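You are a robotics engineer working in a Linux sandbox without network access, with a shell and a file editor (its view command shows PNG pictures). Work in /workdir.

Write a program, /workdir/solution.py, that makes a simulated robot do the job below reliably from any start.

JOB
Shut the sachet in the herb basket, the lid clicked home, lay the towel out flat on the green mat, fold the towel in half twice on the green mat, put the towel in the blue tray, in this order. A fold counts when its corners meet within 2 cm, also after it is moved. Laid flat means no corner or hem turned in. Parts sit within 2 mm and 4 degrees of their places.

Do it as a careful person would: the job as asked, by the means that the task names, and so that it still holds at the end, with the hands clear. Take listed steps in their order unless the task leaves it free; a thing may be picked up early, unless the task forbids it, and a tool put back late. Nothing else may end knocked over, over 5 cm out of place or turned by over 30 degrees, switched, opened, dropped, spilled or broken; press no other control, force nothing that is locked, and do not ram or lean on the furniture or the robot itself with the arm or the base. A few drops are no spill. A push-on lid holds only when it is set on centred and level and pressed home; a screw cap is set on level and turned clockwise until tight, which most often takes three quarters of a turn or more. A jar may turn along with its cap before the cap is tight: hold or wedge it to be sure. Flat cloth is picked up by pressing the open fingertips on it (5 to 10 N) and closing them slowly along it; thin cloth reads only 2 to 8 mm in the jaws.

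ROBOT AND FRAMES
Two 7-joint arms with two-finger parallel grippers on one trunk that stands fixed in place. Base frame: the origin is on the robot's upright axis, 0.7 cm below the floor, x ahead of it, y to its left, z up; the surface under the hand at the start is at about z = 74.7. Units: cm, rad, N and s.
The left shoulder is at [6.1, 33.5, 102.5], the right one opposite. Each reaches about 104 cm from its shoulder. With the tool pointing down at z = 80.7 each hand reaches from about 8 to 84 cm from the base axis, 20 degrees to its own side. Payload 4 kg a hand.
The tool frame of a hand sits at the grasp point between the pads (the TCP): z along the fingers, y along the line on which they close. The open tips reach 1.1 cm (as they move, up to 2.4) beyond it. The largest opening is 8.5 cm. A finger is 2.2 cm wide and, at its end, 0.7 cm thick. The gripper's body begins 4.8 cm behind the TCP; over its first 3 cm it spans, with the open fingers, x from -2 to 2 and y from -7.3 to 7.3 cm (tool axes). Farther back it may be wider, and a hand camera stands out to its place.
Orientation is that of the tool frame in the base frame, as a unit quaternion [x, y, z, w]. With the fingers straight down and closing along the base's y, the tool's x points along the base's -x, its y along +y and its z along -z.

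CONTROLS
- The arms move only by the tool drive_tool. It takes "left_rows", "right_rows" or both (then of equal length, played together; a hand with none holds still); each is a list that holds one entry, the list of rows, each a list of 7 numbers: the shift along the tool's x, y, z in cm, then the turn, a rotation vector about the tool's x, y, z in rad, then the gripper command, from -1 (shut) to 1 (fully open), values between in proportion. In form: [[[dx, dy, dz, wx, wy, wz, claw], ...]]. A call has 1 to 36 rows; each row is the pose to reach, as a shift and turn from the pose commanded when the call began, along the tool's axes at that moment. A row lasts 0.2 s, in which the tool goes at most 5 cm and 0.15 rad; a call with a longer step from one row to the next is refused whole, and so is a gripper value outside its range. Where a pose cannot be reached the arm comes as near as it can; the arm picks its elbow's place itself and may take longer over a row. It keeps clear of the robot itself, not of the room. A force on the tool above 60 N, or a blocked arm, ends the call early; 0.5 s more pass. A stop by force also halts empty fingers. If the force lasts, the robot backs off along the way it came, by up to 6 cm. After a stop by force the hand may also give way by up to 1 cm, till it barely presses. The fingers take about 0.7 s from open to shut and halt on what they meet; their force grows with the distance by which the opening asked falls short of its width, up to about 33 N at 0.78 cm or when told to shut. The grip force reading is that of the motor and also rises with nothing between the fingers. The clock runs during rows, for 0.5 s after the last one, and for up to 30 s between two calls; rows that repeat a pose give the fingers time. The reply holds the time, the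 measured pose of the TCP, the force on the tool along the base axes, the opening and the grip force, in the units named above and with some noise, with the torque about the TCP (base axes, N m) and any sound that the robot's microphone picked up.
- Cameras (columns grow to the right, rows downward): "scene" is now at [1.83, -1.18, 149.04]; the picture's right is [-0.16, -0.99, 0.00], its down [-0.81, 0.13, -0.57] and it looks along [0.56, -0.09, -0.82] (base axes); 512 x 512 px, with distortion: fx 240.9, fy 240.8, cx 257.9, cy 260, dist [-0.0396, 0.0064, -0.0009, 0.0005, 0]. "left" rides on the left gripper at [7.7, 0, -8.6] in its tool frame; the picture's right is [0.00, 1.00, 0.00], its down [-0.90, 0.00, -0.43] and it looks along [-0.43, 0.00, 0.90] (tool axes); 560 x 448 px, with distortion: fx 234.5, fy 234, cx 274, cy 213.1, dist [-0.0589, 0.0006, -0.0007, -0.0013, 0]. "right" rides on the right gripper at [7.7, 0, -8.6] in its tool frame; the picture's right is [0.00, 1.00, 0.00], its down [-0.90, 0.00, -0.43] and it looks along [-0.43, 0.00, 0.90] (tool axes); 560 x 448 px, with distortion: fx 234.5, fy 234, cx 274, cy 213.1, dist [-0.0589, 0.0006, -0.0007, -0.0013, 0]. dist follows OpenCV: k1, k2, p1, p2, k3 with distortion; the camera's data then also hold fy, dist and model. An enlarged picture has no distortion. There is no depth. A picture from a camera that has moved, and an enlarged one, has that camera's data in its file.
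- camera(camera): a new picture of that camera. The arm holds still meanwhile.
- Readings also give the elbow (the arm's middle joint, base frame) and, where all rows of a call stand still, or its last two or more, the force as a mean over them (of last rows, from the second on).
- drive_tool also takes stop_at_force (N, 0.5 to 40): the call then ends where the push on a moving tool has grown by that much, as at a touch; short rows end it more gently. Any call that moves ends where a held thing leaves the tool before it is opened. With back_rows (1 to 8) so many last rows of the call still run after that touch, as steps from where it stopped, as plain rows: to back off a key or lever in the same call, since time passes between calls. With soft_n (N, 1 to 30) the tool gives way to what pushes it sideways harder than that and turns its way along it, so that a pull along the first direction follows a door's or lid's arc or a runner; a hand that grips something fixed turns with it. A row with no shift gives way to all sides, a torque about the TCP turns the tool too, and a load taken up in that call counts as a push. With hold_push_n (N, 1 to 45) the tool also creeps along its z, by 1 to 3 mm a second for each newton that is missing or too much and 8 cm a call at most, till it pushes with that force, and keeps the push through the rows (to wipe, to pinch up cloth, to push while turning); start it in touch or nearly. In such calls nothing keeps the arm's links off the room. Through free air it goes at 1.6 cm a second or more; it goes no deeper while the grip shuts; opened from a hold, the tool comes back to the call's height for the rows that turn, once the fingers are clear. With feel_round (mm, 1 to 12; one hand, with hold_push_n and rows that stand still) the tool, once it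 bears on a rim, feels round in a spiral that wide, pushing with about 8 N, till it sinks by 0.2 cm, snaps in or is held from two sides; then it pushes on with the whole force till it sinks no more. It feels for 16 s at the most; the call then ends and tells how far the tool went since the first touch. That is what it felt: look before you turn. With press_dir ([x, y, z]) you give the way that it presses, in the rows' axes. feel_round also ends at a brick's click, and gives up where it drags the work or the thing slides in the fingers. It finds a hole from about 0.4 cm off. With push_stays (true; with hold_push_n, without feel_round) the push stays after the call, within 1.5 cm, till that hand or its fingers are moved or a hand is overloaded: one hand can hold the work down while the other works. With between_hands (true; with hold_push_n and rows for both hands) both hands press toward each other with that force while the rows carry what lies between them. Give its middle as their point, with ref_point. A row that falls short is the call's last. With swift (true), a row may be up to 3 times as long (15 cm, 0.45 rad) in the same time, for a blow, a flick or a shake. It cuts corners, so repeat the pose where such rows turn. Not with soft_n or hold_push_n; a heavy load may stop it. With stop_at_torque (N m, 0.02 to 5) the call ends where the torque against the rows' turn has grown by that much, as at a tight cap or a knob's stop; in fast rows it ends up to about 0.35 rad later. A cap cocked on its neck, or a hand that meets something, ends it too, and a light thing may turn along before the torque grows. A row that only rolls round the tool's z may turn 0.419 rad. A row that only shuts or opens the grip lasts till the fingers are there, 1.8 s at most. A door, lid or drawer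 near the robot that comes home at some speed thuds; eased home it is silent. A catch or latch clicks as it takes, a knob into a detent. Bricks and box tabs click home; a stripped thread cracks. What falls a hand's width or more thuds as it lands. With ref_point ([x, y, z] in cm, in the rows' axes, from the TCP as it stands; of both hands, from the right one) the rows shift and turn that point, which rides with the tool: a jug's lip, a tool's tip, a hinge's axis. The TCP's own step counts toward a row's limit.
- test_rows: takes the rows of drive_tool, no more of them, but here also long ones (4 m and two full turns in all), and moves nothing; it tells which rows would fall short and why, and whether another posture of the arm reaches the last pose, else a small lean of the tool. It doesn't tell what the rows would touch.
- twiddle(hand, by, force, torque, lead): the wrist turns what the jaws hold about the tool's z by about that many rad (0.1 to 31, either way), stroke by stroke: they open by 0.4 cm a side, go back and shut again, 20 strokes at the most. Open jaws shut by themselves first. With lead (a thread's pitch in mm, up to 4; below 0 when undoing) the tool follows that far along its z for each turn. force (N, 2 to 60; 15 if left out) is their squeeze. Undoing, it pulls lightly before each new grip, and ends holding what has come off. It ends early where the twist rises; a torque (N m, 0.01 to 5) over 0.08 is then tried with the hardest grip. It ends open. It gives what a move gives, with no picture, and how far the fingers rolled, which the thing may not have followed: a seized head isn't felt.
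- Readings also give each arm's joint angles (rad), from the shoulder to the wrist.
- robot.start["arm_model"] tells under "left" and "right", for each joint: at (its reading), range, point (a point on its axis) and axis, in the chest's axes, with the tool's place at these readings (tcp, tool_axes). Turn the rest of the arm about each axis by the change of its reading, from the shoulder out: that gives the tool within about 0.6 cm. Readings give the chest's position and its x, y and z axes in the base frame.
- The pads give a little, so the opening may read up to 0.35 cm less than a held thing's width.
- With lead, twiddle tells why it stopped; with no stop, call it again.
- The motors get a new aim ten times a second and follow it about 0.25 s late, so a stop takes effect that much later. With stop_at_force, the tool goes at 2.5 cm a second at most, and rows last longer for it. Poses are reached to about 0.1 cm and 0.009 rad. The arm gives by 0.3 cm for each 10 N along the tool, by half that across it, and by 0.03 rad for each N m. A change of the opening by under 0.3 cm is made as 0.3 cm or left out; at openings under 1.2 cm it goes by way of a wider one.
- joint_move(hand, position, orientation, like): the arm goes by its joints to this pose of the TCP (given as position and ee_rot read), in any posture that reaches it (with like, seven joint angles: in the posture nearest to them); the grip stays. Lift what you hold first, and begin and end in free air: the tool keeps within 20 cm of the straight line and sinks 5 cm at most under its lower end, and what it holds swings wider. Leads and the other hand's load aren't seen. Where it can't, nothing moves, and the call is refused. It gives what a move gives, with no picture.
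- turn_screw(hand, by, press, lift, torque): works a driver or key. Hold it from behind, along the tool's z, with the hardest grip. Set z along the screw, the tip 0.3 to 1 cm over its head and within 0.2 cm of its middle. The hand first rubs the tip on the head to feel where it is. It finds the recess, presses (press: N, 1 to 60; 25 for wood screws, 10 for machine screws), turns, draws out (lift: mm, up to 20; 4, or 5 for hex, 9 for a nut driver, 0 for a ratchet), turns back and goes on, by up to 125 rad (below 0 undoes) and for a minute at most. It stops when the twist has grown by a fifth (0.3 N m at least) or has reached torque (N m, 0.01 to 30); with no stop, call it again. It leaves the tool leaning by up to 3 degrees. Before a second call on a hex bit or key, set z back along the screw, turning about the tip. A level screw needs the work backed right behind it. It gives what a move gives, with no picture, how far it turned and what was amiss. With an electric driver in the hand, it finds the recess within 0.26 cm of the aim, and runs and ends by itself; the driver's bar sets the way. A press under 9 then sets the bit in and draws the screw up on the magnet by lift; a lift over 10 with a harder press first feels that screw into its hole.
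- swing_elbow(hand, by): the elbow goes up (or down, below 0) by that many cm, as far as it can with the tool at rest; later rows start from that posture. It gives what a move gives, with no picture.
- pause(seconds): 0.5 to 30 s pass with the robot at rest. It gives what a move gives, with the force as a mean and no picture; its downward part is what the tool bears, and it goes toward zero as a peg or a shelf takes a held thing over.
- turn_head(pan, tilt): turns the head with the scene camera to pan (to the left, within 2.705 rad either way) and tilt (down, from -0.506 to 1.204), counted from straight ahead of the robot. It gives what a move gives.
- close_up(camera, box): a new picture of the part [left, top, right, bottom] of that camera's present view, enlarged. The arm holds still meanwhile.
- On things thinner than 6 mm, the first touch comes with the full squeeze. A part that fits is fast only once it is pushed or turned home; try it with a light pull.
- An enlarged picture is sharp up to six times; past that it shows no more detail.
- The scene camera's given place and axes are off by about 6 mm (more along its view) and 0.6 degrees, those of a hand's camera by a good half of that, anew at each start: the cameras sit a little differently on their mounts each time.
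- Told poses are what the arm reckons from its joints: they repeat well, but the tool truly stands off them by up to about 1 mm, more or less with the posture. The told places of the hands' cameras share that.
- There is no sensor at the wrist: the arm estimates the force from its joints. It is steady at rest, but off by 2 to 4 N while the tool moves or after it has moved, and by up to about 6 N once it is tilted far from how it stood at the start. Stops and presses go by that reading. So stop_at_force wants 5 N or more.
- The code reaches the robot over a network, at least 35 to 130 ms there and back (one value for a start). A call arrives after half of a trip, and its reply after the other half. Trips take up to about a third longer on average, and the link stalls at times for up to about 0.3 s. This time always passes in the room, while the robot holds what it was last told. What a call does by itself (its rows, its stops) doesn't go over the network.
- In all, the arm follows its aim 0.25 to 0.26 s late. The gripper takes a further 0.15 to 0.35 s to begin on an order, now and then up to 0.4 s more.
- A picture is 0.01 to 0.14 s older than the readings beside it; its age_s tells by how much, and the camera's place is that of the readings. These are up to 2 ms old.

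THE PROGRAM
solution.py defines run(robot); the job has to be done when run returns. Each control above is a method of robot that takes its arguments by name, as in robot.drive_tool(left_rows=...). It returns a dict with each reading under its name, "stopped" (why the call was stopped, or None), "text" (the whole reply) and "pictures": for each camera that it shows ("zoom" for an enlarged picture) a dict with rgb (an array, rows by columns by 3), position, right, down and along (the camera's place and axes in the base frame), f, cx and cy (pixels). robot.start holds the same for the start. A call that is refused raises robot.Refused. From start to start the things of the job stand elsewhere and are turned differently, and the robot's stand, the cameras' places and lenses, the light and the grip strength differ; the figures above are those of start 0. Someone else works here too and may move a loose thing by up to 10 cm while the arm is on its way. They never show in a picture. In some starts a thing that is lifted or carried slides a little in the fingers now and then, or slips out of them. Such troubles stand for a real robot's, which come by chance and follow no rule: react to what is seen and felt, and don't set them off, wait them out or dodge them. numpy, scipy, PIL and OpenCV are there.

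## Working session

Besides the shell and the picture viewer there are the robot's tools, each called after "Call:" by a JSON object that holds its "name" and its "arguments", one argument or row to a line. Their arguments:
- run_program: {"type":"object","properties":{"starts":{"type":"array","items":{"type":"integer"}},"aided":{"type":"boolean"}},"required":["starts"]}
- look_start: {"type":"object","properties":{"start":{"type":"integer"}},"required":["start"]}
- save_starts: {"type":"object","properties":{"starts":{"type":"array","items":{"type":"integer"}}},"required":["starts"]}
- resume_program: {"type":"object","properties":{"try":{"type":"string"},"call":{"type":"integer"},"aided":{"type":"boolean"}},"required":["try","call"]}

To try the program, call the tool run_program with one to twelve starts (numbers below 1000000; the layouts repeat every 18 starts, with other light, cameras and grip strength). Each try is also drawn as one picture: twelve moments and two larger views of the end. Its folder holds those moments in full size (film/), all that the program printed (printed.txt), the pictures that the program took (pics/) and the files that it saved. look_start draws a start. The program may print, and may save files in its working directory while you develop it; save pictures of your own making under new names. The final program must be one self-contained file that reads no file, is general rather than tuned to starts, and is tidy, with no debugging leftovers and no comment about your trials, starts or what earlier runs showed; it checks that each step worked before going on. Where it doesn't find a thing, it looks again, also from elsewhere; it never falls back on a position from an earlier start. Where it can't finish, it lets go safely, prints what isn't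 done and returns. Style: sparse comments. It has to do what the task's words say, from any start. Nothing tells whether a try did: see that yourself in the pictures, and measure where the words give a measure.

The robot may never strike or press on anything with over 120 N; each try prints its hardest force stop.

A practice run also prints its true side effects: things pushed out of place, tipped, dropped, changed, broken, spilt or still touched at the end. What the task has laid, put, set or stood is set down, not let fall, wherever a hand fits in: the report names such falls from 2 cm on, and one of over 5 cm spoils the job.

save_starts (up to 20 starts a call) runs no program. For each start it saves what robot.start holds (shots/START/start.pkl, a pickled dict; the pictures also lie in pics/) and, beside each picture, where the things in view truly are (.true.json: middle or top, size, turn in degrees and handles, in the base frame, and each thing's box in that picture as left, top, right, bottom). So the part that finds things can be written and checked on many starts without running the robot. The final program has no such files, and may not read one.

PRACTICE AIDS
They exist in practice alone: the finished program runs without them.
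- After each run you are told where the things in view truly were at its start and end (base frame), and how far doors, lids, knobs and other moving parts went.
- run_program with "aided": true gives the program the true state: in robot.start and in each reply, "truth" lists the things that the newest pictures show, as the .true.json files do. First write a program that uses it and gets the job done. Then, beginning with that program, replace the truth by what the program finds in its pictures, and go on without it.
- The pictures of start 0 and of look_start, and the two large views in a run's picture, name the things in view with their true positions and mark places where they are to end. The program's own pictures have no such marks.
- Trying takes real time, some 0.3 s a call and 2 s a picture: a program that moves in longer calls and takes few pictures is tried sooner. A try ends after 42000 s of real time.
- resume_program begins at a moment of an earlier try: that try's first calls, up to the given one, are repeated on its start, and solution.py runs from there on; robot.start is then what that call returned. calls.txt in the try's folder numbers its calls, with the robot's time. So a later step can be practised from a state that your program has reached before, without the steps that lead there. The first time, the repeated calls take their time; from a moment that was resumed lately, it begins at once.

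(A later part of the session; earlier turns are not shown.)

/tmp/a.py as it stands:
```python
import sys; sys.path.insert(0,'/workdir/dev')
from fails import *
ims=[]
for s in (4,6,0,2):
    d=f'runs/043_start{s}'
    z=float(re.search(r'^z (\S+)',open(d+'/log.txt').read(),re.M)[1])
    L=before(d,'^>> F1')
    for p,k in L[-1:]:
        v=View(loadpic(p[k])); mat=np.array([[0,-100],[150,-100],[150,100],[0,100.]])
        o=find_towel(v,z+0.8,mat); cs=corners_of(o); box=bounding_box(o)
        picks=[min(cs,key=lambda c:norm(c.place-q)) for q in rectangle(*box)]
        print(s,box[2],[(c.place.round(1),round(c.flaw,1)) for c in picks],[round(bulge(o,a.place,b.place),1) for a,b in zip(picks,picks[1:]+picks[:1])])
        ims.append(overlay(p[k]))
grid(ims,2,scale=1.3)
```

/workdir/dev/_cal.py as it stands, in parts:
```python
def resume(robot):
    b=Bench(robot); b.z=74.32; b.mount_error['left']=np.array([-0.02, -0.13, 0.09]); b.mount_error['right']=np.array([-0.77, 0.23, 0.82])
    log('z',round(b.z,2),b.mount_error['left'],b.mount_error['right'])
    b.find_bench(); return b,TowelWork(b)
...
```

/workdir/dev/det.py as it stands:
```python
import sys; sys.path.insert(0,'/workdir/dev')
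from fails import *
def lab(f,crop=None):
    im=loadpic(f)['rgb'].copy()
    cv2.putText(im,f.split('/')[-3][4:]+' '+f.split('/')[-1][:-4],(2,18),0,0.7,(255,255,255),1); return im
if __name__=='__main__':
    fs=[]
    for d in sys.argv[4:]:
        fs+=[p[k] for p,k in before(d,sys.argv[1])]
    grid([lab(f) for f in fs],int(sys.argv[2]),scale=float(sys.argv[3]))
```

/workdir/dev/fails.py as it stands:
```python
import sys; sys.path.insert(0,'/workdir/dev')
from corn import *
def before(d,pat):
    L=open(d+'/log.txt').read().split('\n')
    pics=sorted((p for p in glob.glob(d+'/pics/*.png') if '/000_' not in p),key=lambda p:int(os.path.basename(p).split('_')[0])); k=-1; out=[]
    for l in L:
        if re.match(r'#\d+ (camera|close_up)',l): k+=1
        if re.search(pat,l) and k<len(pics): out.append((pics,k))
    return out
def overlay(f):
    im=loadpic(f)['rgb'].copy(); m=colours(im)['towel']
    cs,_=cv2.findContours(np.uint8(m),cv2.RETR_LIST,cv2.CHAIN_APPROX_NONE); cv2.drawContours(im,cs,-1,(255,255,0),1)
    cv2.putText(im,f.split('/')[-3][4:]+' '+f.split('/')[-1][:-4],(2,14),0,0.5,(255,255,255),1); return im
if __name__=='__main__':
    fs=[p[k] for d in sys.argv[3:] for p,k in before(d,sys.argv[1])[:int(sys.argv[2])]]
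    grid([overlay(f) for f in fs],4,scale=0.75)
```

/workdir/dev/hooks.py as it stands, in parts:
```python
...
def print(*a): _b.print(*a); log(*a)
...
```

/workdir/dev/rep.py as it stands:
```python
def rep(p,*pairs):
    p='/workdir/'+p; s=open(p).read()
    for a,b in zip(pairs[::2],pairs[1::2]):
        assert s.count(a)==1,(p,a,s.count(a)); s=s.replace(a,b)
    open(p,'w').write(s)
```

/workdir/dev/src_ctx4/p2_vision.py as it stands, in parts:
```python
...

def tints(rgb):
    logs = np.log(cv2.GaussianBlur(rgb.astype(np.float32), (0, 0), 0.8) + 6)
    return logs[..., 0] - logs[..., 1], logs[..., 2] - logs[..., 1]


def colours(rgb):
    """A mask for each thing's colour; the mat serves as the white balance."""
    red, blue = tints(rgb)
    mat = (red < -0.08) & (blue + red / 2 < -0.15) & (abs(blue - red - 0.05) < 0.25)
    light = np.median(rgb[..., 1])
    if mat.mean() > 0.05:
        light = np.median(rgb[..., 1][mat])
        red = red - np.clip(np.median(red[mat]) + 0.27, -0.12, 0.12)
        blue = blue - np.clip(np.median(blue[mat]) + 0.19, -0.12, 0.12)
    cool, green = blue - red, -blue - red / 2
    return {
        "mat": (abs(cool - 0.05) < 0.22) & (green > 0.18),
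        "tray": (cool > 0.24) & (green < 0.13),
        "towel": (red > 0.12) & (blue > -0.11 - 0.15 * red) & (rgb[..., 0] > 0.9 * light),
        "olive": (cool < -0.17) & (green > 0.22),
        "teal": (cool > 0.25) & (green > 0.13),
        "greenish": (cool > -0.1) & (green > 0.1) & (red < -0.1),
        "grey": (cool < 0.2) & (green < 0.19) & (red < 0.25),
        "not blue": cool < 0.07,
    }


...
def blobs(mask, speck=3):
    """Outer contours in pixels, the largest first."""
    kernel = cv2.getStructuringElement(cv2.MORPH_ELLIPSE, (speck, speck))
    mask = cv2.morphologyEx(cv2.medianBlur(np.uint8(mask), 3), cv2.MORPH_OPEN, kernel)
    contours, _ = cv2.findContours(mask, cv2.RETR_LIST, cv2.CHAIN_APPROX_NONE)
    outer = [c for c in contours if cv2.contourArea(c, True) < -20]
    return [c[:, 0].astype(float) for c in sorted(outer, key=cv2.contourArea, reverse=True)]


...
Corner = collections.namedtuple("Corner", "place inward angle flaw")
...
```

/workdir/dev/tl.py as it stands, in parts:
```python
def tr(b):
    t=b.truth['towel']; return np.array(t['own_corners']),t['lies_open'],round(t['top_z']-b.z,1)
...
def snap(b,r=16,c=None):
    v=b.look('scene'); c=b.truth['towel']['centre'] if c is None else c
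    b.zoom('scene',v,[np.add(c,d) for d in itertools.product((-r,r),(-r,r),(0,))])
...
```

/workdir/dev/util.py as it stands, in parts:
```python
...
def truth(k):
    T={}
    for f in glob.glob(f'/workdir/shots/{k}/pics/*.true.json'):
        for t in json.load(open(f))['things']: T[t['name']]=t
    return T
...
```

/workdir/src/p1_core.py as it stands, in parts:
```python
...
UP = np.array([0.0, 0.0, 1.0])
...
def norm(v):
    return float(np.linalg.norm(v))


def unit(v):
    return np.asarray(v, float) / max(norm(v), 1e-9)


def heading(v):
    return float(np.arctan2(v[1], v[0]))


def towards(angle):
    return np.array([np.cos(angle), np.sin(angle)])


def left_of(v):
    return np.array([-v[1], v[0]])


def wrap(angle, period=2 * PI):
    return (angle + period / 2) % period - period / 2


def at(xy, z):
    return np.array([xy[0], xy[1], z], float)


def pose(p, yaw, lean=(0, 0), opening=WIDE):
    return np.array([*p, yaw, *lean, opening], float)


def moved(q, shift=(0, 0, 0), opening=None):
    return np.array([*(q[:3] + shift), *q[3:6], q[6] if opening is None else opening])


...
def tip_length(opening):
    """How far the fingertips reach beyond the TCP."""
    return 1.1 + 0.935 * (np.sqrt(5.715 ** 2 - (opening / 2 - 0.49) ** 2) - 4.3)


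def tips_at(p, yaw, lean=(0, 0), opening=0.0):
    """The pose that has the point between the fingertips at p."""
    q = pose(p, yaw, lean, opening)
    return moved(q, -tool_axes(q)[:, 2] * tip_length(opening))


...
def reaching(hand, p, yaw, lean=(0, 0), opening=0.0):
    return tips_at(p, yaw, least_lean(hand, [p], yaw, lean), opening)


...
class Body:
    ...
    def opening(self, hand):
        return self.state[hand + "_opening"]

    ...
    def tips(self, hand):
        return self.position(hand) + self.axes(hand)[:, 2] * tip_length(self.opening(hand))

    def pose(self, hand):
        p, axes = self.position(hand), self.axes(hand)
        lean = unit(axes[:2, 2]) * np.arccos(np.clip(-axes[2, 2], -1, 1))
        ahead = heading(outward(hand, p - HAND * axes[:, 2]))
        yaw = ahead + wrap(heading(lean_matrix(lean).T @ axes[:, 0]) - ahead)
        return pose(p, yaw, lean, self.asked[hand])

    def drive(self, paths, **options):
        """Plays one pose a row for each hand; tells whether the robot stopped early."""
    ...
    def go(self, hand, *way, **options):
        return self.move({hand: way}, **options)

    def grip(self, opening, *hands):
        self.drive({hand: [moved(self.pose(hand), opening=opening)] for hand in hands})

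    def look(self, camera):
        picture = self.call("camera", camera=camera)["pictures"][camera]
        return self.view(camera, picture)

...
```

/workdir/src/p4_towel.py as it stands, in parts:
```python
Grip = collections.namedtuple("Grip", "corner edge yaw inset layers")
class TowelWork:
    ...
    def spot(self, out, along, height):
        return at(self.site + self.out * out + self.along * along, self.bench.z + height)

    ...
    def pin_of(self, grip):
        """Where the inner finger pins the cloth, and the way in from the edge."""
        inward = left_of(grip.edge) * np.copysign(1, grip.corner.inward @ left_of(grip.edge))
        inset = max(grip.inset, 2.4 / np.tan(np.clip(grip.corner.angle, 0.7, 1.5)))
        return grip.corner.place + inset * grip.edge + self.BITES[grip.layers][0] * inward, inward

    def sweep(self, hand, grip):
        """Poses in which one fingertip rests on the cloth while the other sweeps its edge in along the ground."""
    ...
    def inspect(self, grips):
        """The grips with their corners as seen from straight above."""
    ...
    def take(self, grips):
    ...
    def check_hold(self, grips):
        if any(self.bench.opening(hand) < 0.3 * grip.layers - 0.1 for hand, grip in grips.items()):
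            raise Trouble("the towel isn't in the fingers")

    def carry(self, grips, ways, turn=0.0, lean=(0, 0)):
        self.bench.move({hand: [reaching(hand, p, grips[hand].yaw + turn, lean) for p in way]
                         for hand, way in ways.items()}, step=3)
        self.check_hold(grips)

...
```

View /workdir/pics/m.png

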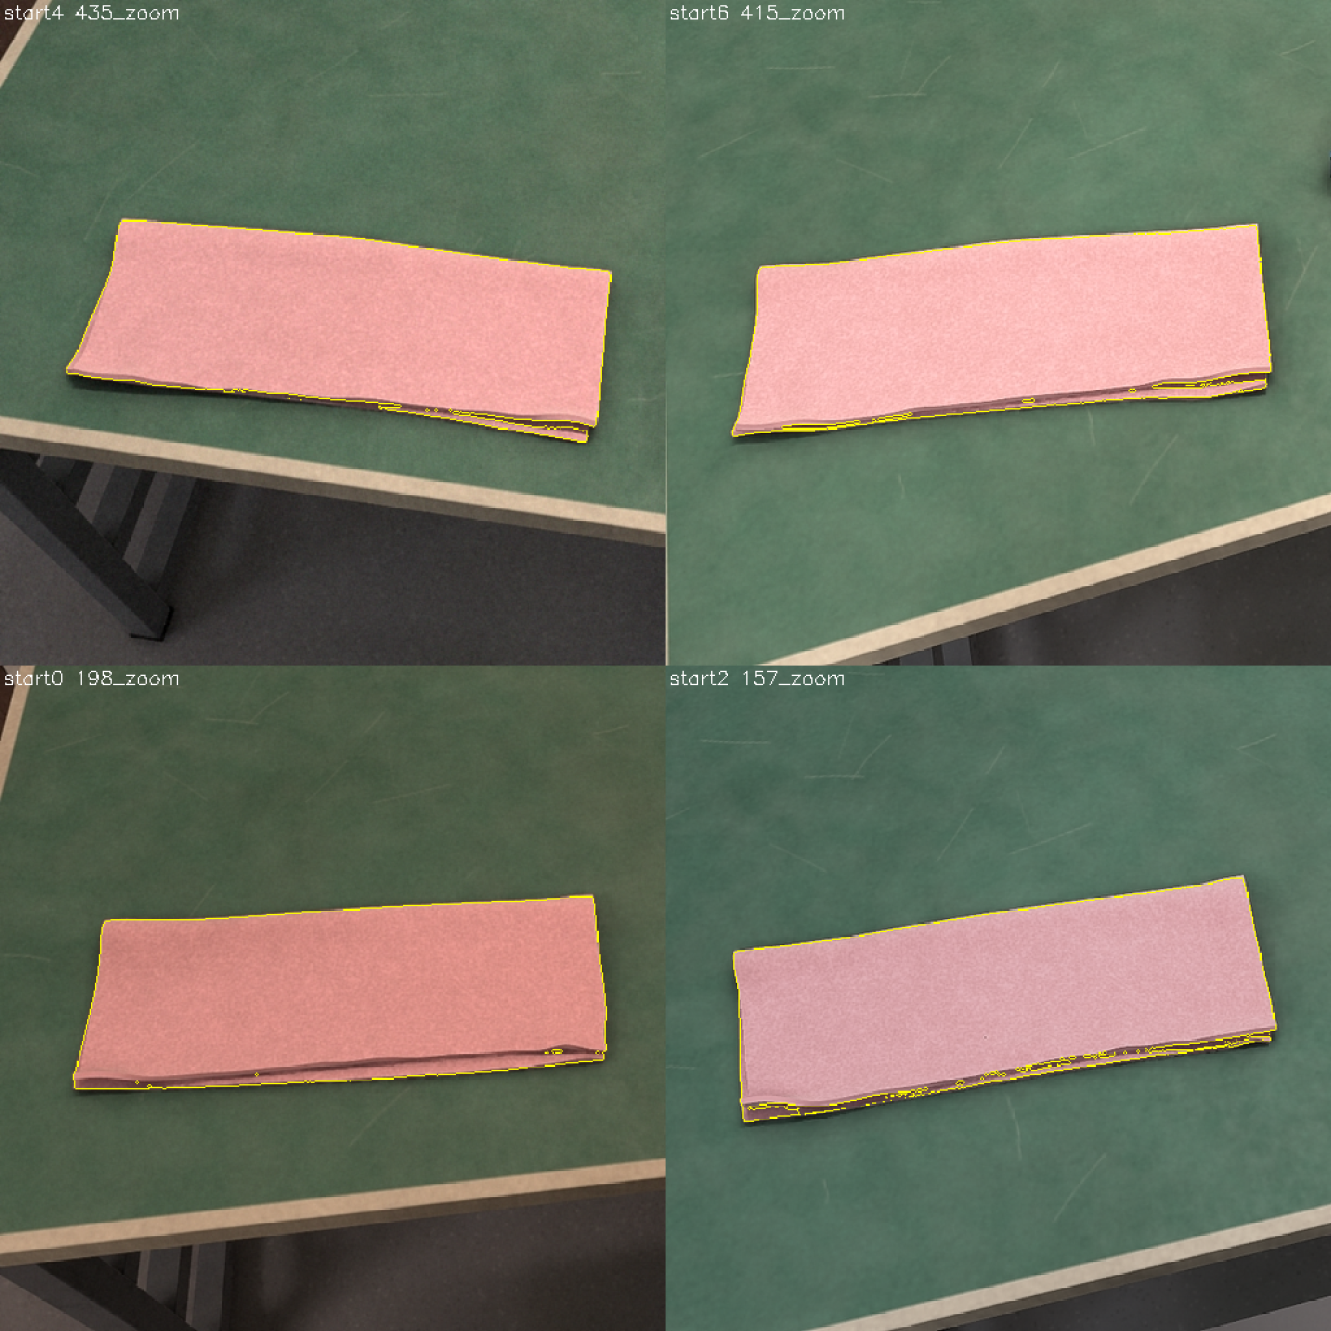

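```bash
cd /workdir && for d in runs/0[23]* runs/04[01]*; do if grep -q -E '^(>> T|T )' $d/log.txt 2>/dev/null; then echo "$d $(grep -E '^>> (F2|T)' $d/log.txt | cut -c4-70 | head -4 | tr '\n' '|')"; fi; done; sed -n '/def put_away/,/def check_tray/p' dev/src_ctx3/p4_towel.py; ls runs | cut -c1-3 | uniq -c | tail -22 | tr '\n' ' '
```

```text
runs/040_start0 F2 (0.4 0.2 0.4)(0.6 1.3 1.0)(-0.1 0.4 1.7) max 1.4 top 3.6 [21.64 |T max 1.8 [0.6 1.2 0.7] top 4.4|
runs/040_start10 F2 (0.4 0.5 0.4)(-0.3 3.0 0.3)(-0.2 2.7 1.4) max 3.0 top 3.1 [21.69|T max 3.6 [0.8 3.6 2.2] top 3.8|
runs/040_start11 F2 (0.3 -0.2 0.6)(1.4 1.0 1.3)(-0.7 -0.5 2.2) max 2.6 top 4.2 [21.6|T max 2.2 [1.1 2.2 2.1] top 5.4|
runs/040_start13 F2 (0.5 0.9 0.3)(-1.2 2.9 0.0)(-0.8 2.5 1.5) max 3.1 top 3.1 [21.9 |T max 4.7 [0.7 4.7 3.2] top 4.0|
runs/040_start3 F2 (0.2 0.6 0.5)(-0.9 3.2 0.1)(-0.8 2.7 1.6) max 3.4 top 3.3 [22.23|T max 3.9 [2.2 3.9 2. ] top 4.4|
runs/040_start4 F2 (0.5 0.5 0.4)(-0.3 2.6 0.2)(-0.8 1.6 1.6) max 2.6 top 3.2 [22.09|T max 4.2 [3.4 1.4 4.2] top 4.1|
runs/041_start10 F2 (0.7 0.4 0.5)(0.5 0.8 1.1)(0.4 -0.3 2.8) max 1.1 top 3.6 [20.3 1|T (0.4 -0.3 0.6)(0.0 0.0 1.1)(0.0 -0.6 2.5) max 0.6 top 4.0 [20.  1|
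runs/041_start13 F2 (0.6 0.5 0.3)(0.6 1.1 0.8)(0.3 0.7 1.4) max 1.3 top 3.9 [20.3 16|T (-3.4 2.4 -3.0)(10.0 -3.6 0.2)(8.0 -5.2 -0.6) max 14.7 top 7.1 [1|T (-3.4 2.4 -3.0)(10.0 -3.6 0.2)(8.0 -5.2 -0.6) max 14.7 top 7.1 [1|
runs/041_start16 F2 (1.0 0.3 0.8)(1.3 1.2 1.7)(-0.0 -0.4 1.9) max 2.1 top 4.3 [20.4 |T (1.6 1.2 0.0)(2.3 3.6 0.4)(1.0 2.9 2.9) max 4.3 top 4.9 [20.2 16.|
runs/041_start3 F2 (0.9 0.9 0.9)(-0.4 0.4 0.5)(0.2 0.2 2.4) max 1.3 top 4.0 [20.3 1|T (1.4 0.8 0.5)(-0.1 0.4 0.6)(1.0 0.3 2.2) max 1.6 top 4.2 [20.4 16|
    def put_away(self, near_left, near_right, far_right, far_left):
        bench, hand = self.bench, "right"
        edge = unit(far_right.place - near_right.place + far_left.place - near_left.place)
        _, grip, turn, tail, way = min(self.tray_plans(near_right, edge), key=lambda plan: plan[0])
        pin, inward = self.pin_of(self.take({hand: grip})[hand])
        if bench.opening(hand) < 1.0:
            raise Trouble("the fingers didn't get all the layers")
        self.carry({hand: [at(pin + 4 * inward, bench.z + 10), at(pin + 5 * inward, bench.z + 19)]},
                   {hand: grip.yaw}, 0.4 * inward)
        profile = ((-7, 24), (-7, 16.5), (0, 15), (4.5, 12), (8.5, 7.5), (12.3, 2.3))
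        self.carry({hand: [at(tail + s * way, bench.z + h) for s, h in profile]}, {hand: grip.yaw + turn}, -0.45 * way, 2.5)
        q = bench.pose(hand)
        bench.drive({hand: [moved(q, at(way * 2.5 * u, 0), 7 * u) for u in (0.33, 0.67, 1, 1, 1)]})
        bench.go(hand, reaching(hand, bench.tips(hand) + at(2 * way, 8), q[3], q[4:6], 7))
      1 022       1 023       1 024       1 025       2 026       1 027       1 028       3 029       3 030       4 031       4 032       6 033      12 034       1 035       8 036       1 037       1 038       1 039      10 040      10 041      10 042      12 043 
```

```bash
cd /workdir && ls -lt dev/e*.py | head -8; for f in e13 e14 e15; do echo "## $f"; cat dev/$f.py | head -40; done; for r in 035 037 038 039; do grep -E '^(>>|%%)' runs/${r}_*/log.txt | cut -c1-150 | head -12; done
```

```text
-rw-r--r-- 1 agent agent 1024 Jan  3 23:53 dev/e15.py
-rw-r--r-- 1 agent agent 1102 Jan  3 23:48 dev/e14.py
-rw-r--r-- 1 agent agent 1022 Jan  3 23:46 dev/e13.py
-rw-r--r-- 1 agent agent 1908 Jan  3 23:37 dev/e12.py
-rw-r--r-- 1 agent agent  817 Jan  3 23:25 dev/e11.py
-rw-r--r-- 1 agent agent  640 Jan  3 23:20 dev/e10.py
-rw-r--r-- 1 agent agent 1323 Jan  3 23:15 dev/e9.py
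-rw-r--r-- 1 agent agent 1227 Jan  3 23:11 dev/e8.py
## e13
def run(robot):
    b = Bot(robot)
    z=74.7
    t=tow(b); rel(b,'before')
    d=np.array([0,1.,0])
    R=tilt(camto([1,0]),[0,1],A)
    u=np.array([0,np.cos(A),np.sin(A)])
    def at(tip,w): return np.array(tip)-R[:,2]*reach(w)+u*(w/2+0.7)
    S=np.array([46.5,8.6,z])
    b.go(right=[(at(S-d*3+[0,0,8],W),R,W),(at(S-d*2+[0,0,1],W),R,W,3)])
    b.go(right=[(at(S-d*2+[0,0,0.05],W),R,W,3)])
    b.pic('right')
    b.go(right=[(at(S+d*IN+[0,0,0.05],W),R,W,N)])
    shot(b,r=35); rel(b,'in'); b.pic('right')
    b.go(right=[(None,None,0,1)])
    shot(b,r=35); rel(b,'pinched'); b.pic('right')
    b.go(right=[(b.p('right')+[0,4,10],),(P([47,12],z+22),)],step=3)
    t=shot(b,r=45); rel(b,'lifted')
    p=b.p('right'); low=min(c[2] for c in t['own_corners'])-z-0.5
    H=22-low
    b.go(right=[(P(p,z+H+1),),(P(p+[0,-6,0],z+H-3),),(P(p+[0,-6-(H-7.5)*0.9,0],z+4.3),)],step=2.5)
    tow(b); rel(b,'laid')
    b.go(right=[(None,None,5,1),(b.p('right')+[0,-6,0.3],),(b.p('right')+[0,-15,18],)])
    shot(b,r=35); rel(b,'after')
## e14
def run(robot):
    b = Bot(robot)
    z=74.7
    t=tow(b); rel(b,'before')
    d=np.array([0,1.,0])
    R0=camto([1,0])
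    S=np.array([X,8.6+IN,z])
    def pose(w,h=0,a=None):
        a=np.arcsin(1.2/(w+0.7)) if a is None else a
        R=tilt(R0,[0,1],a); u=np.array([0,np.cos(a),np.sin(a)])
        return (S+[0,0,1.3+h]-R[:,2]*reach(w)-u*w/2,R,w)
    b.go(right=[pose(8.3,8),pose(8.3,2),(*pose(8.3),3)])
    b.play({'right':[pose(w) for w in np.arange(8,4.9,-0.5)]})
    shot(b,r=35); rel(b,'in'); b.pic('right')
    b.play({'right':[pose(w) for w in np.arange(4.5,1.9,-0.5)]+[(*pose(2)[:2],0)]})
    shot(b,r=35); rel(b,'pinched'); b.pic('right')
    b.go(right=[(b.p('right')+[0,4,10],),(P([47,14],z+22),)],step=3)
    t=shot(b,r=45); rel(b,'lifted')
    p=b.p('right'); low=min(c[2] for c in t['own_corners'])-z-0.5
    H=22-low
    b.go(right=[(P(p,z+H+1),),(P(p+[0,-6,0],z+H-3),),(P(p+[0,-6-(H-7.5)*0.9,0],z+4.0),)],step=2.5)
    tow(b); rel(b,'laid')
    p=b.p('right')
    b.go(right=[(p+[0,-2.5,0],None,7,3),(None,),(None,),(p+[0,-5,6],),(p+[0,-15,18],)])
    shot(b,r=35); rel(b,'after')
## e15
def run(robot):
    b = Bot(robot)
    z=74.7; h=HAND
    t=tow(b); rel(b,'before')
    d=P(unit(D),0)
    R0=camto(CAM)
    S=P(E,z)+d*IN
    def go(*w,**k): b.go(**{h:list(w)},**k)
    def pose(w,hh=0,a=None):
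        a=np.arcsin(HU/(w+0.7)) if a is None else a
        R=tilt(R0,d,a); u=d*np.cos(a)+[0,0,np.sin(a)]
        return (S+[0,0,HU+hh]-R[:,2]*reach(w)-u*w/2,R,w)
    if h=='left': b.go(right=([35,-50,100],))
    W=min(8.3,IN+1.5)
    go(pose(W,8),pose(W,2),(*pose(W),3))
    b.play({h:[pose(w) for w in np.arange(W-0.3,1.9,-0.5)]+[(*pose(2)[:2],0)]})
    tow(b); rel(b,'pinched')
    p=b.p(h)
    go((p+d*3+[0,0,10],),(P(p+d*3,z+20),),(P(TO,z+20),))
    t=tow(b,h); rel(b,'lifted'); print(t['corners'])
    p=b.p(h)
    go((P(p,z+H+1),),(P(p-d*7,z+H-2.5),),(P(p-d*(7+(H-6.5)*1.1),z+4.0),),step=2.5)
    tow(b,h); rel(b,'laid')
    p=b.p(h)
    go((p-d*2.5,None,7,3),(None,),(None,),(p-d*4+[0,0,6],),(p-d*8+[0,0,18],),([35,50 if h=='left' else -30,100],))
    t=shot(b,r=35); rel(b,'after'); print(t['corners'])
>> take l:c3+0.9 r:c0+0.9
>> F1 (0.0 0.0 0.9)(0.5 0.4 1.4) top 2.0 [40.76 16.04]
>> F2 (-0.0 0.1 1.0)(1.5 0.2 1.0)(-1.0 -16.2 2.1) max 16.6 top 5.1 [21.54 17.19]
>> F2 (-0.1 0.1 0.9)(1.3 0.2 1.5)(0.3 -1.6 1.6) max 2.1 top 3.8 [21.45 17.44]
```

```bash
cd /workdir && tail -32 runs/043_start15/calls.txt | cut -c1-120; grep -E '^(K|site|z) ' runs/043_start15/log.txt
```

```text
139 266.5 s drive_tool
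140 268.9 s drive_tool
141 271.6 s drive_tool
142 273.0 s drive_tool
143 277.3 s drive_tool
144 277.4 s camera
145 277.6 s close_up
146 279.0 s drive_tool
147 280.6 s drive_tool
148 285.9 s drive_tool
149 286.0 s camera
150 286.2 s close_up
151 286.3 s camera
152 288.0 s drive_tool
153 288.1 s camera
154 290.9 s drive_tool
155 291.1 s camera
156 292.8 s drive_tool
157 295.3 s drive_tool
158 298.3 s drive_tool
159 300.6 s drive_tool
160 300.8 s camera
161 300.9 s close_up
162 303.7 s drive_tool
163 309.2 s drive_tool
164 309.3 s camera
165 309.5 s close_up
166 310.7 s drive_tool
167 312.1 s drive_tool
168 314.9 s drive_tool
169 315.1 s camera
170 315.2 s close_up
z 72.99 [ 0.09 -0.02  0.17] [-0.28 -0.56 -0.14]
site [52.  4.] -0.1
K [0, 3, 2, 1]
```

```bash
cd /workdir && for d in runs/01[3-9]* runs/02[0-5]*; do if grep -q '^after' $d/printed.txt; then echo $d; grep -E '^(before|pinched|lifted|laid|after)' $d/printed.txt | cut -c1-170; fi; done
```

```text
runs/013_start0
before rel [[-0.3, 0.1, 1.9], [-0.9, 2.4, 0.2], [-1.0, -0.4, 0.5], [0.0, 0.0, 0.0]] top 78.9
pinched rel [[-0.5, -0.4, 1.9], [-0.9, 2.5, 0.2], [-0.9, -0.4, 0.5], [0.0, 0.0, 0.0]] top 79.2
lifted rel [[-1.1, 2.4, 4.9], [-0.4, 2.5, 1.0], [-2.6, 1.6, 3.4], [0.0, 0.0, 0.0]] top 96.6
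laid rel [[-1.5, -2.8, 1.7], [-0.6, 0.6, 0.5], [-3.6, -2.6, 0.6], [0.0, 0.0, 0.0]] top 80.3
after rel [[-1.5, -2.7, 1.7], [-0.6, 0.7, 0.5], [-3.6, -2.5, 0.6], [0.0, 0.0, 0.0]] top 80.0
runs/014_start0
before rel [[-0.3, 0.1, 1.9], [-0.9, 2.4, 0.2], [-1.0, -0.4, 0.5], [0.0, 0.0, 0.0]] top 78.9
pinched rel [[-0.2, 0.1, 2.0], [-0.9, 2.5, 0.3], [-0.9, -0.3, 0.5], [0.0, 0.0, 0.0]] top 79.2
lifted rel [[-1.7, 3.3, 3.7], [0.0, 3.3, -0.8], [-0.3, 1.7, 1.0], [0.0, 0.0, 0.0]] top 96.5
laid rel [[-1.0, -0.6, 1.7], [0.7, 3.0, 0.0], [-0.6, -0.3, 0.7], [0.0, 0.0, 0.0]] top 79.6
after rel [[-1.0, -0.6, 1.7], [0.8, 3.1, 0.0], [-0.6, -0.2, 0.7], [0.0, 0.0, 0.0]] top 78.5
runs/018_start0
before rel [[-0.9, 0.8, 2.0], [-1.1, 2.1, 1.5], [0.0, 0.7, 0.5], [0.0, 0.0, 0.0]] top 78.7
pinched rel [[-0.7, 0.5, 2.0], [-1.0, 1.7, 1.5], [0.1, 0.4, 0.5], [0.0, 0.0, 0.0]] top 79.7
lifted rel [[-8.7, 0.9, 11.1], [-8.6, -0.4, 8.6], [-6.6, -1.8, 8.5], [0.0, 0.0, 0.0]] top 97.2
laid rel [[-10.1, -10.4, 0.7], [-9.8, -8.9, 0.1], [-8.7, -10.6, -0.5], [0.0, 0.0, 0.0]] top 80.6
after rel [[-10.2, -10.3, 0.7], [-9.8, -8.8, 0.0], [-8.6, -10.6, -0.5], [0.0, 0.0, 0.0]] top 79.5
runs/019_start0
before rel [[-0.9, 0.8, 2.0], [-1.1, 2.1, 1.5], [0.0, 0.7, 0.5], [0.0, 0.0, 0.0]] top 78.7
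pinched rel [[-0.9, 0.5, 2.0], [-1.2, 2.0, 1.5], [-0.1, 0.7, 0.5], [0.0, 0.0, 0.0]] top 79.4
lifted rel [[-6.5, 3.4, 8.2], [-6.5, 0.2, 5.5], [-4.8, -1.1, 5.7], [0.0, 0.0, 0.0]] top 96.8
laid rel [[-7.1, -7.3, 0.4], [-6.4, -5.4, 0.0], [-5.7, -7.9, -0.5], [0.0, 0.0, 0.0]] top 80.1
after rel [[-7.2, -7.2, 0.4], [-6.4, -5.4, 0.0], [-5.7, -7.8, -0.5], [0.0, 0.0, 0.0]] top 79.4
runs/020_start0
before rel [[-0.9, 0.8, 2.0], [-1.1, 2.1, 1.5], [0.0, 0.7, 0.5], [0.0, 0.0, 0.0]] top 78.7
pinched rel [[-0.8, 0.8, 2.0], [-1.0, 2.1, 1.5], [0.0, 0.7, 0.5], [0.0, 0.0, 0.0]] top 79.3
lifted rel [[-2.5, 3.9, 4.4], [-0.7, 2.7, 0.7], [-0.2, 2.1, 0.2], [0.0, 0.0, 0.0]] top 96.8
laid rel [[-2.1, -0.4, 1.3], [-0.1, 2.8, 1.6], [0.4, 2.7, 0.4], [0.0, 0.0, 0.0]] top 79.0
after rel [[-2.1, -0.4, 1.3], [-0.1, 2.8, 1.6], [0.4, 2.7, 0.4], [0.0, 0.0, 0.0]] top 79.0
runs/021_start0
before rel [[-0.9, 0.8, 2.0], [-1.1, 2.1, 1.5], [0.0, 0.7, 0.5], [0.0, 0.0, 0.0]] top 78.7
pinched rel [[-0.8, 0.7, 2.0], [-1.0, 2.0, 1.5], [0.0, 0.6, 0.5], [0.0, 0.0, 0.0]] top 79.1
lifted rel [[-2.1, 3.8, 3.1], [-1.2, 2.5, 0.4], [-0.3, 1.6, 0.8], [0.0, 0.0, 0.0]] top 97.6
laid rel [[-1.0, 0.8, 1.8], [-0.3, 2.8, 1.4], [0.0, 1.1, 0.6], [0.0, 0.0, 0.0]] top 80.0
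after rel [[-1.0, 0.8, 1.8], [-0.3, 2.8, 1.4], [0.0, 1.1, 0.6], [0.0, 0.0, 0.0]] top 78.6
runs/022_start0
before rel [[-0.9, 0.8, 2.0], [-1.1, 2.1, 1.5], [0.0, 0.7, 0.5], [0.0, 0.0, 0.0]] top 78.7
pinched rel [[-0.9, 0.6, 1.9], [-1.1, 1.9, 1.5], [0.0, 0.6, 0.5], [0.0, 0.0, 0.0]] top 79.6
lifted rel [[-2.3, 6.8, 3.0], [-1.8, 4.4, 0.6], [-0.8, 3.4, 0.6], [0.0, 0.0, 0.0]] top 98.2
laid rel [[-0.8, 3.4, 1.4], [-0.7, 4.9, 0.8], [-0.1, 3.9, 0.1], [0.0, 0.0, 0.0]] top 80.3
after rel [[-0.8, 3.4, 1.4], [-0.7, 4.9, 0.8], [-0.1, 3.9, 0.1], [0.0, 0.0, 0.0]] top 78.8
runs/023_start0
before rel [[-0.9, 0.8, 2.0], [-1.1, 2.1, 1.5], [0.0, 0.7, 0.5], [0.0, 0.0, 0.0]] top 78.7
pinched rel [[-0.9, 1.0, 2.1], [-1.8, 1.3, 1.5], [-0.4, 0.8, 1.0], [0.0, 0.0, 0.0]] top 79.2
lifted rel [[-0.7, 1.0, 2.1], [-1.6, 1.5, 1.5], [-0.3, 0.8, 1.0], [0.0, 0.0, 0.0]] top 95.8
laid rel [[-0.8, 1.0, 2.2], [-1.8, 1.4, 1.6], [-0.4, 0.8, 1.1], [0.0, 0.0, 0.0]] top 80.2
after rel [[-1.1, 1.7, 2.3], [-1.1, 2.8, 1.2], [-0.1, 1.4, 0.8], [0.0, 0.0, 0.0]] top 79.1
runs/024_start0
before rel [[-0.9, 0.8, 2.0], [-1.1, 2.1, 1.5], [0.0, 0.7, 0.5], [0.0, 0.0, 0.0]] top 78.7
pinched rel [[-0.8, 0.9, 2.3], [-1.7, 1.3, 1.7], [-0.5, 0.8, 1.2], [0.0, 0.0, 0.0]] top 79.3
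lifted rel [[-0.7, 1.0, 2.3], [-1.5, 1.6, 1.7], [-0.3, 1.0, 1.1], [0.0, 0.0, 0.0]] top 95.9
laid rel [[-0.7, 0.8, 2.3], [-1.6, 1.4, 1.8], [-0.3, 0.8, 1.2], [0.0, 0.0, 0.0]] top 80.1
after rel [[-1.1, 1.6, 1.2], [-1.1, 2.7, 0.3], [0.1, 1.3, 0.0], [0.0, 0.0, 0.0]] top 79.0
runs/025_start0
before rel [[-0.9, 0.8, 2.0], [-1.1, 2.1, 1.5], [0.0, 0.7, 0.5], [0.0, 0.0, 0.0]] top 78.7
pinched rel [[-0.8, 0.8, 1.8], [-1.0, 2.1, 1.3], [0.0, 0.7, 0.5], [0.0, 0.0, 0.0]] top 79.2
lifted rel [[-3.2, 3.5, 5.8], [-1.9, 3.4, 3.9], [-1.2, 1.9, 4.3], [0.0, 0.0, 0.0]] top 95.9
laid rel [[-0.6, 1.7, 1.2], [-1.9, 2.1, 1.0], [-0.1, 0.4, 0.4], [0.0, 0.0, 0.0]] top 80.2
after rel [[-0.7, 1.8, 1.3], [-1.9, 2.1, 1.0], [-0.1, 0.4, 0.4], [0.0, 0.0, 0.0]] top 79.2
```

```bash
cd /workdir && PYTHONPATH=dev python3 - <<'E'
from rep import rep
rep('src/p2_vision.py','''    cool, green = blue - red, -blue - red / 2
''','''    cool, green = blue - red, -blue - red / 2
    pink = (red > 0.12) & (blue > -0.11 - 0.15 * red)
    lit = cv2.morphologyEx(np.uint8(pink & (rgb[..., 0] > 0.9 * light)), cv2.MORPH_CLOSE, disc(21))
''','''(red > 0.12) & (blue > -0.11 - 0.15 * red) & (rgb[..., 0] > 0.9 * light),''','''pink & (lit > 0),''',
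'''def tints(rgb):''','''def disc(size):
    return cv2.getStructuringElement(cv2.MORPH_ELLIPSE, (size, size))


def tints(rgb):''',
'''    kernel = cv2.getStructuringElement(cv2.MORPH_ELLIPSE, (speck, speck))
    mask = cv2.morphologyEx(cv2.medianBlur(np.uint8(mask), 3), cv2.MORPH_OPEN, kernel)
''','''    mask = cv2.morphologyEx(cv2.medianBlur(np.uint8(mask), 3), cv2.MORPH_OPEN, disc(speck))
''')
rep('src/p4_towel.py','0.3 * grip.layers - 0.1','0.18 * grip.layers')
E
python3 /tmp/a.py | cut -c1-20,190-400
cat > dev/c1.py <<'E'
def stack(w,tag,axis=None,pic=True):
    b=w.bench
    if pic: snap(b,13)
    else: b.look('scene')
    C=tr(b)[0][w.K]; c=np.array(b.truth['towel']['centre'])
    way=towards(heading(C.mean(0)[:2]-c[:2])+0.64) if axis is None else axis
    D=(C-C[1])[[2,3,0]]
    print(tag,*['(%.1f %.1f %.1f)'%(d[:2]@left_of(way),d[:2]@way,d[2]) for d in D],'max %.1f'%max(norm((p-q)[:2]) for p in C for q in C),'top',tr(b)[2])
def cycle(w,depth=5.8,inset=5.5,drag=0,tilt=0.5,h=2.8,mode='air',opening=5,back=0,pic=False,lift_tilt=0.4):
    b,hand=w.bench,'right'
    b.look('scene'); C=tr(b)[0][w.K]; c=np.array(b.truth['towel']['centre'])
    way=towards(heading(C.mean(0)[:2]-c[:2])+0.64); out=left_of(way)
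    w.BITES={**w.BITES,4:(depth,1.45)}
    grips=w.inspect({hand:Grip(Corner(C.mean(0)[:2],unit(out-way),1.57,0),out,heading(out),inset,4)})
    pin,inward=w.pin_of(grips[hand]); w.take(grips); o=b.opening(hand)
    if pic: stack(w,'grip',way)
    w.carry(grips,{hand:[at(pin+s*inward,b.z+z) for s,z in ((2,9),(8,17),(8,22))]},lean=lift_tilt*inward)
    turn=wrap(heading(-w.along)-heading(way)); way=-w.along; end=w.spot(-6,-12,0)[:2]
    prof=[(14+drag,22),(14+drag,16.6),(9+drag,12.6),(4+drag/2,7.1),(0,h)]
    w.carry(grips,{hand:[at(end-s*way,b.z+z) for s,z in prof]},turn,-tilt*way)
    if pic: stack(w,'held',way)
    if mode=='air':
        b.grip(opening,hand); q=b.pose(hand)
        b.go(hand,reaching(hand,b.tips(hand)+at(4*way,2.5),q[3],q[4:6],opening),step=1.5)
    else:
        g=Grip(Corner(end+depth*way-inset*left_of(way),unit(left_of(way)-way),1.57,0),left_of(way),grips[hand].yaw+turn,inset,4)
        P=w.sweep(hand,g)[::-1]
        b.go(hand,tips_at(at(end+0.7*way,b.z+1.6),g.yaw),step=0.7)
        b.drive({hand:[moved(b.pose(hand),at(way*(u-1.3)/2,-(tip_length(1.3)-tip_length(u))),u) for u in (3,5,7,8.5,8.5,8.5)]})
        if pic: stack(w,'open',way)
        if back: b.go(hand,moved(b.pose(hand),at(-back*way,0)),step=0.7)
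    b.go(hand,moved(b.pose(hand),UP*5),moved(b.pose(hand),at(12*way,20)))
    stack(w,'>> C o%.2f'%o,pic=pic)
E
cat > dev/e16.py <<'E'
def run(robot):
    b,w=resume(robot); w.K=[0,3,2,1]
    stack(w,'before')
    cycle(w,pic=True,drag=4)
    cycle(w,pic=True,drag=4,mode='pin',tilt=0)
    cycle(w,pic=True,drag=4,mode='pin',tilt=0,back=2)
E
dev/res.sh 043_start15 dev/c1.py dev/e16.py
```

```text
4 [41.   15.42] [(ar0.9), np.float64(0.6), np.float64(0.6), np.float64(0.7)]
6 [40.29 15.6 ] [(ar0.3), np.float64(0.5), np.float64(0.5), np.float64(0.5)]
0 [40.83 15.59] [(ar0.6), np.float64(0.3), np.float64(0.5), np.float64(0.5)]
2 [40.47 14.99] [(art64(0.3), np.float64(0.4), np.float64(0.4), np.float64(0.3)]
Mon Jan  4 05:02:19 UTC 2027
```

Call:
{"name": "resume_program", "arguments": {
  "try": "043_start15",
  "call": 150,
  "aided": true
}}

```text
start 15: the program ran to its end; ended at 361 s after 62 calls; force stops 0; side effects: none; picture: runs/044_start15/film.png
truly, at the start (base frame, cm): herb sachet middle [35.4, -50.6, 75.0], turned 122.0 degrees; basket lid middle [39.7, -57.1, 74.8], turned 122.0 degrees; towel middle [50.2, 9.6, 75.1], its own corners [[61.2, 8.2, 73.3], [55.7, 1.6, 73.3], [52.6, 2.2, 74.6], [49.3, 23.2, 73.3]], 27% lying open; green mat top [62.4, -17.6, 73.0], turned -92.0 degrees; return tray top [46.6, -44.0, 73.4], turned 122.0 degrees; blue tray middle [46.6, -44.0, 74.8], turned 122.0 degrees; herb basket middle [31.3, -44.4, 75.6], turned 122.0 degrees
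truly, at the end (base frame, cm): basket lid middle [31.4, -44.5, 78.4], turned 122.0 degrees; towel middle [46.9, -1.8, 74.2], its own corners [[38.6, -8.9, 75.6], [38.9, -11.0, 74.1], [39.6, -10.5, 73.8], [38.8, -9.9, 73.3]], 26% lying open; green mat top [62.4, -17.6, 73.0], turned -92.0 degrees; return tray top [46.6, -44.0, 73.4], turned 122.0 degrees; blue tray middle [46.6, -44.0, 74.8], turned 122.0 degrees; herb basket middle [31.4, -44.5, 75.6], turned 122.0 degrees
before (0.7 0.5 0.8) (0.3 1.0 1.3) (0.0 -0.7 2.7) max 1.7 top 3.8
grip (0.4 -0.2 1.5) (0.0 0.2 2.1) (-0.4 -2.6 4.9) max 2.8 top 5.7
held (0.3 -0.3 1.4) (-0.1 0.1 1.9) (-0.3 -2.4 5.1) max 2.5 top 7.4
>> C o1.36 (0.9 0.9 0.5) (0.6 1.4 1.0) (-0.1 -0.5 2.3) max 2.0 top 3.7
grip (0.2 -0.8 1.7) (-0.2 -0.5 2.3) (-0.6 -3.8 5.0) max 3.8 top 5.6
held (0.3 -1.2 1.0) (-0.1 -1.0 1.6) (-0.8 -5.4 2.8) max 5.5 top 7.1
open (1.0 0.7 0.5) (0.3 1.3 0.8) (-0.2 -0.8 2.3) max 2.1 top 3.7
>> C o1.39 (1.0 0.8 0.5) (0.2 1.3 0.8) (-0.3 -0.7 2.3) max 2.0 top 3.7
grip (0.2 -0.7 1.4) (-0.3 -0.5 2.1) (-0.5 -3.5 5.0) max 3.5 top 5.6
held (0.2 -1.2 0.5) (-0.3 -1.1 1.1) (-0.7 -5.2 2.9) max 5.2 top 7.1
open (1.0 0.5 0.5) (0.2 1.2 0.8) (-0.3 -0.9 2.3) max 2.1 top 3.7
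>> C o1.45 (0.9 0.5 0.5) (0.2 1.1 0.8) (-0.3 -1.0 2.3) max 2.1 top 3.7
real 1134
```

```bash
cd /workdir && python3 dev/det.py '^(before|grip|held|open|>> C)' 4 0.75 runs/044_start15
```

```text
(no output)
```

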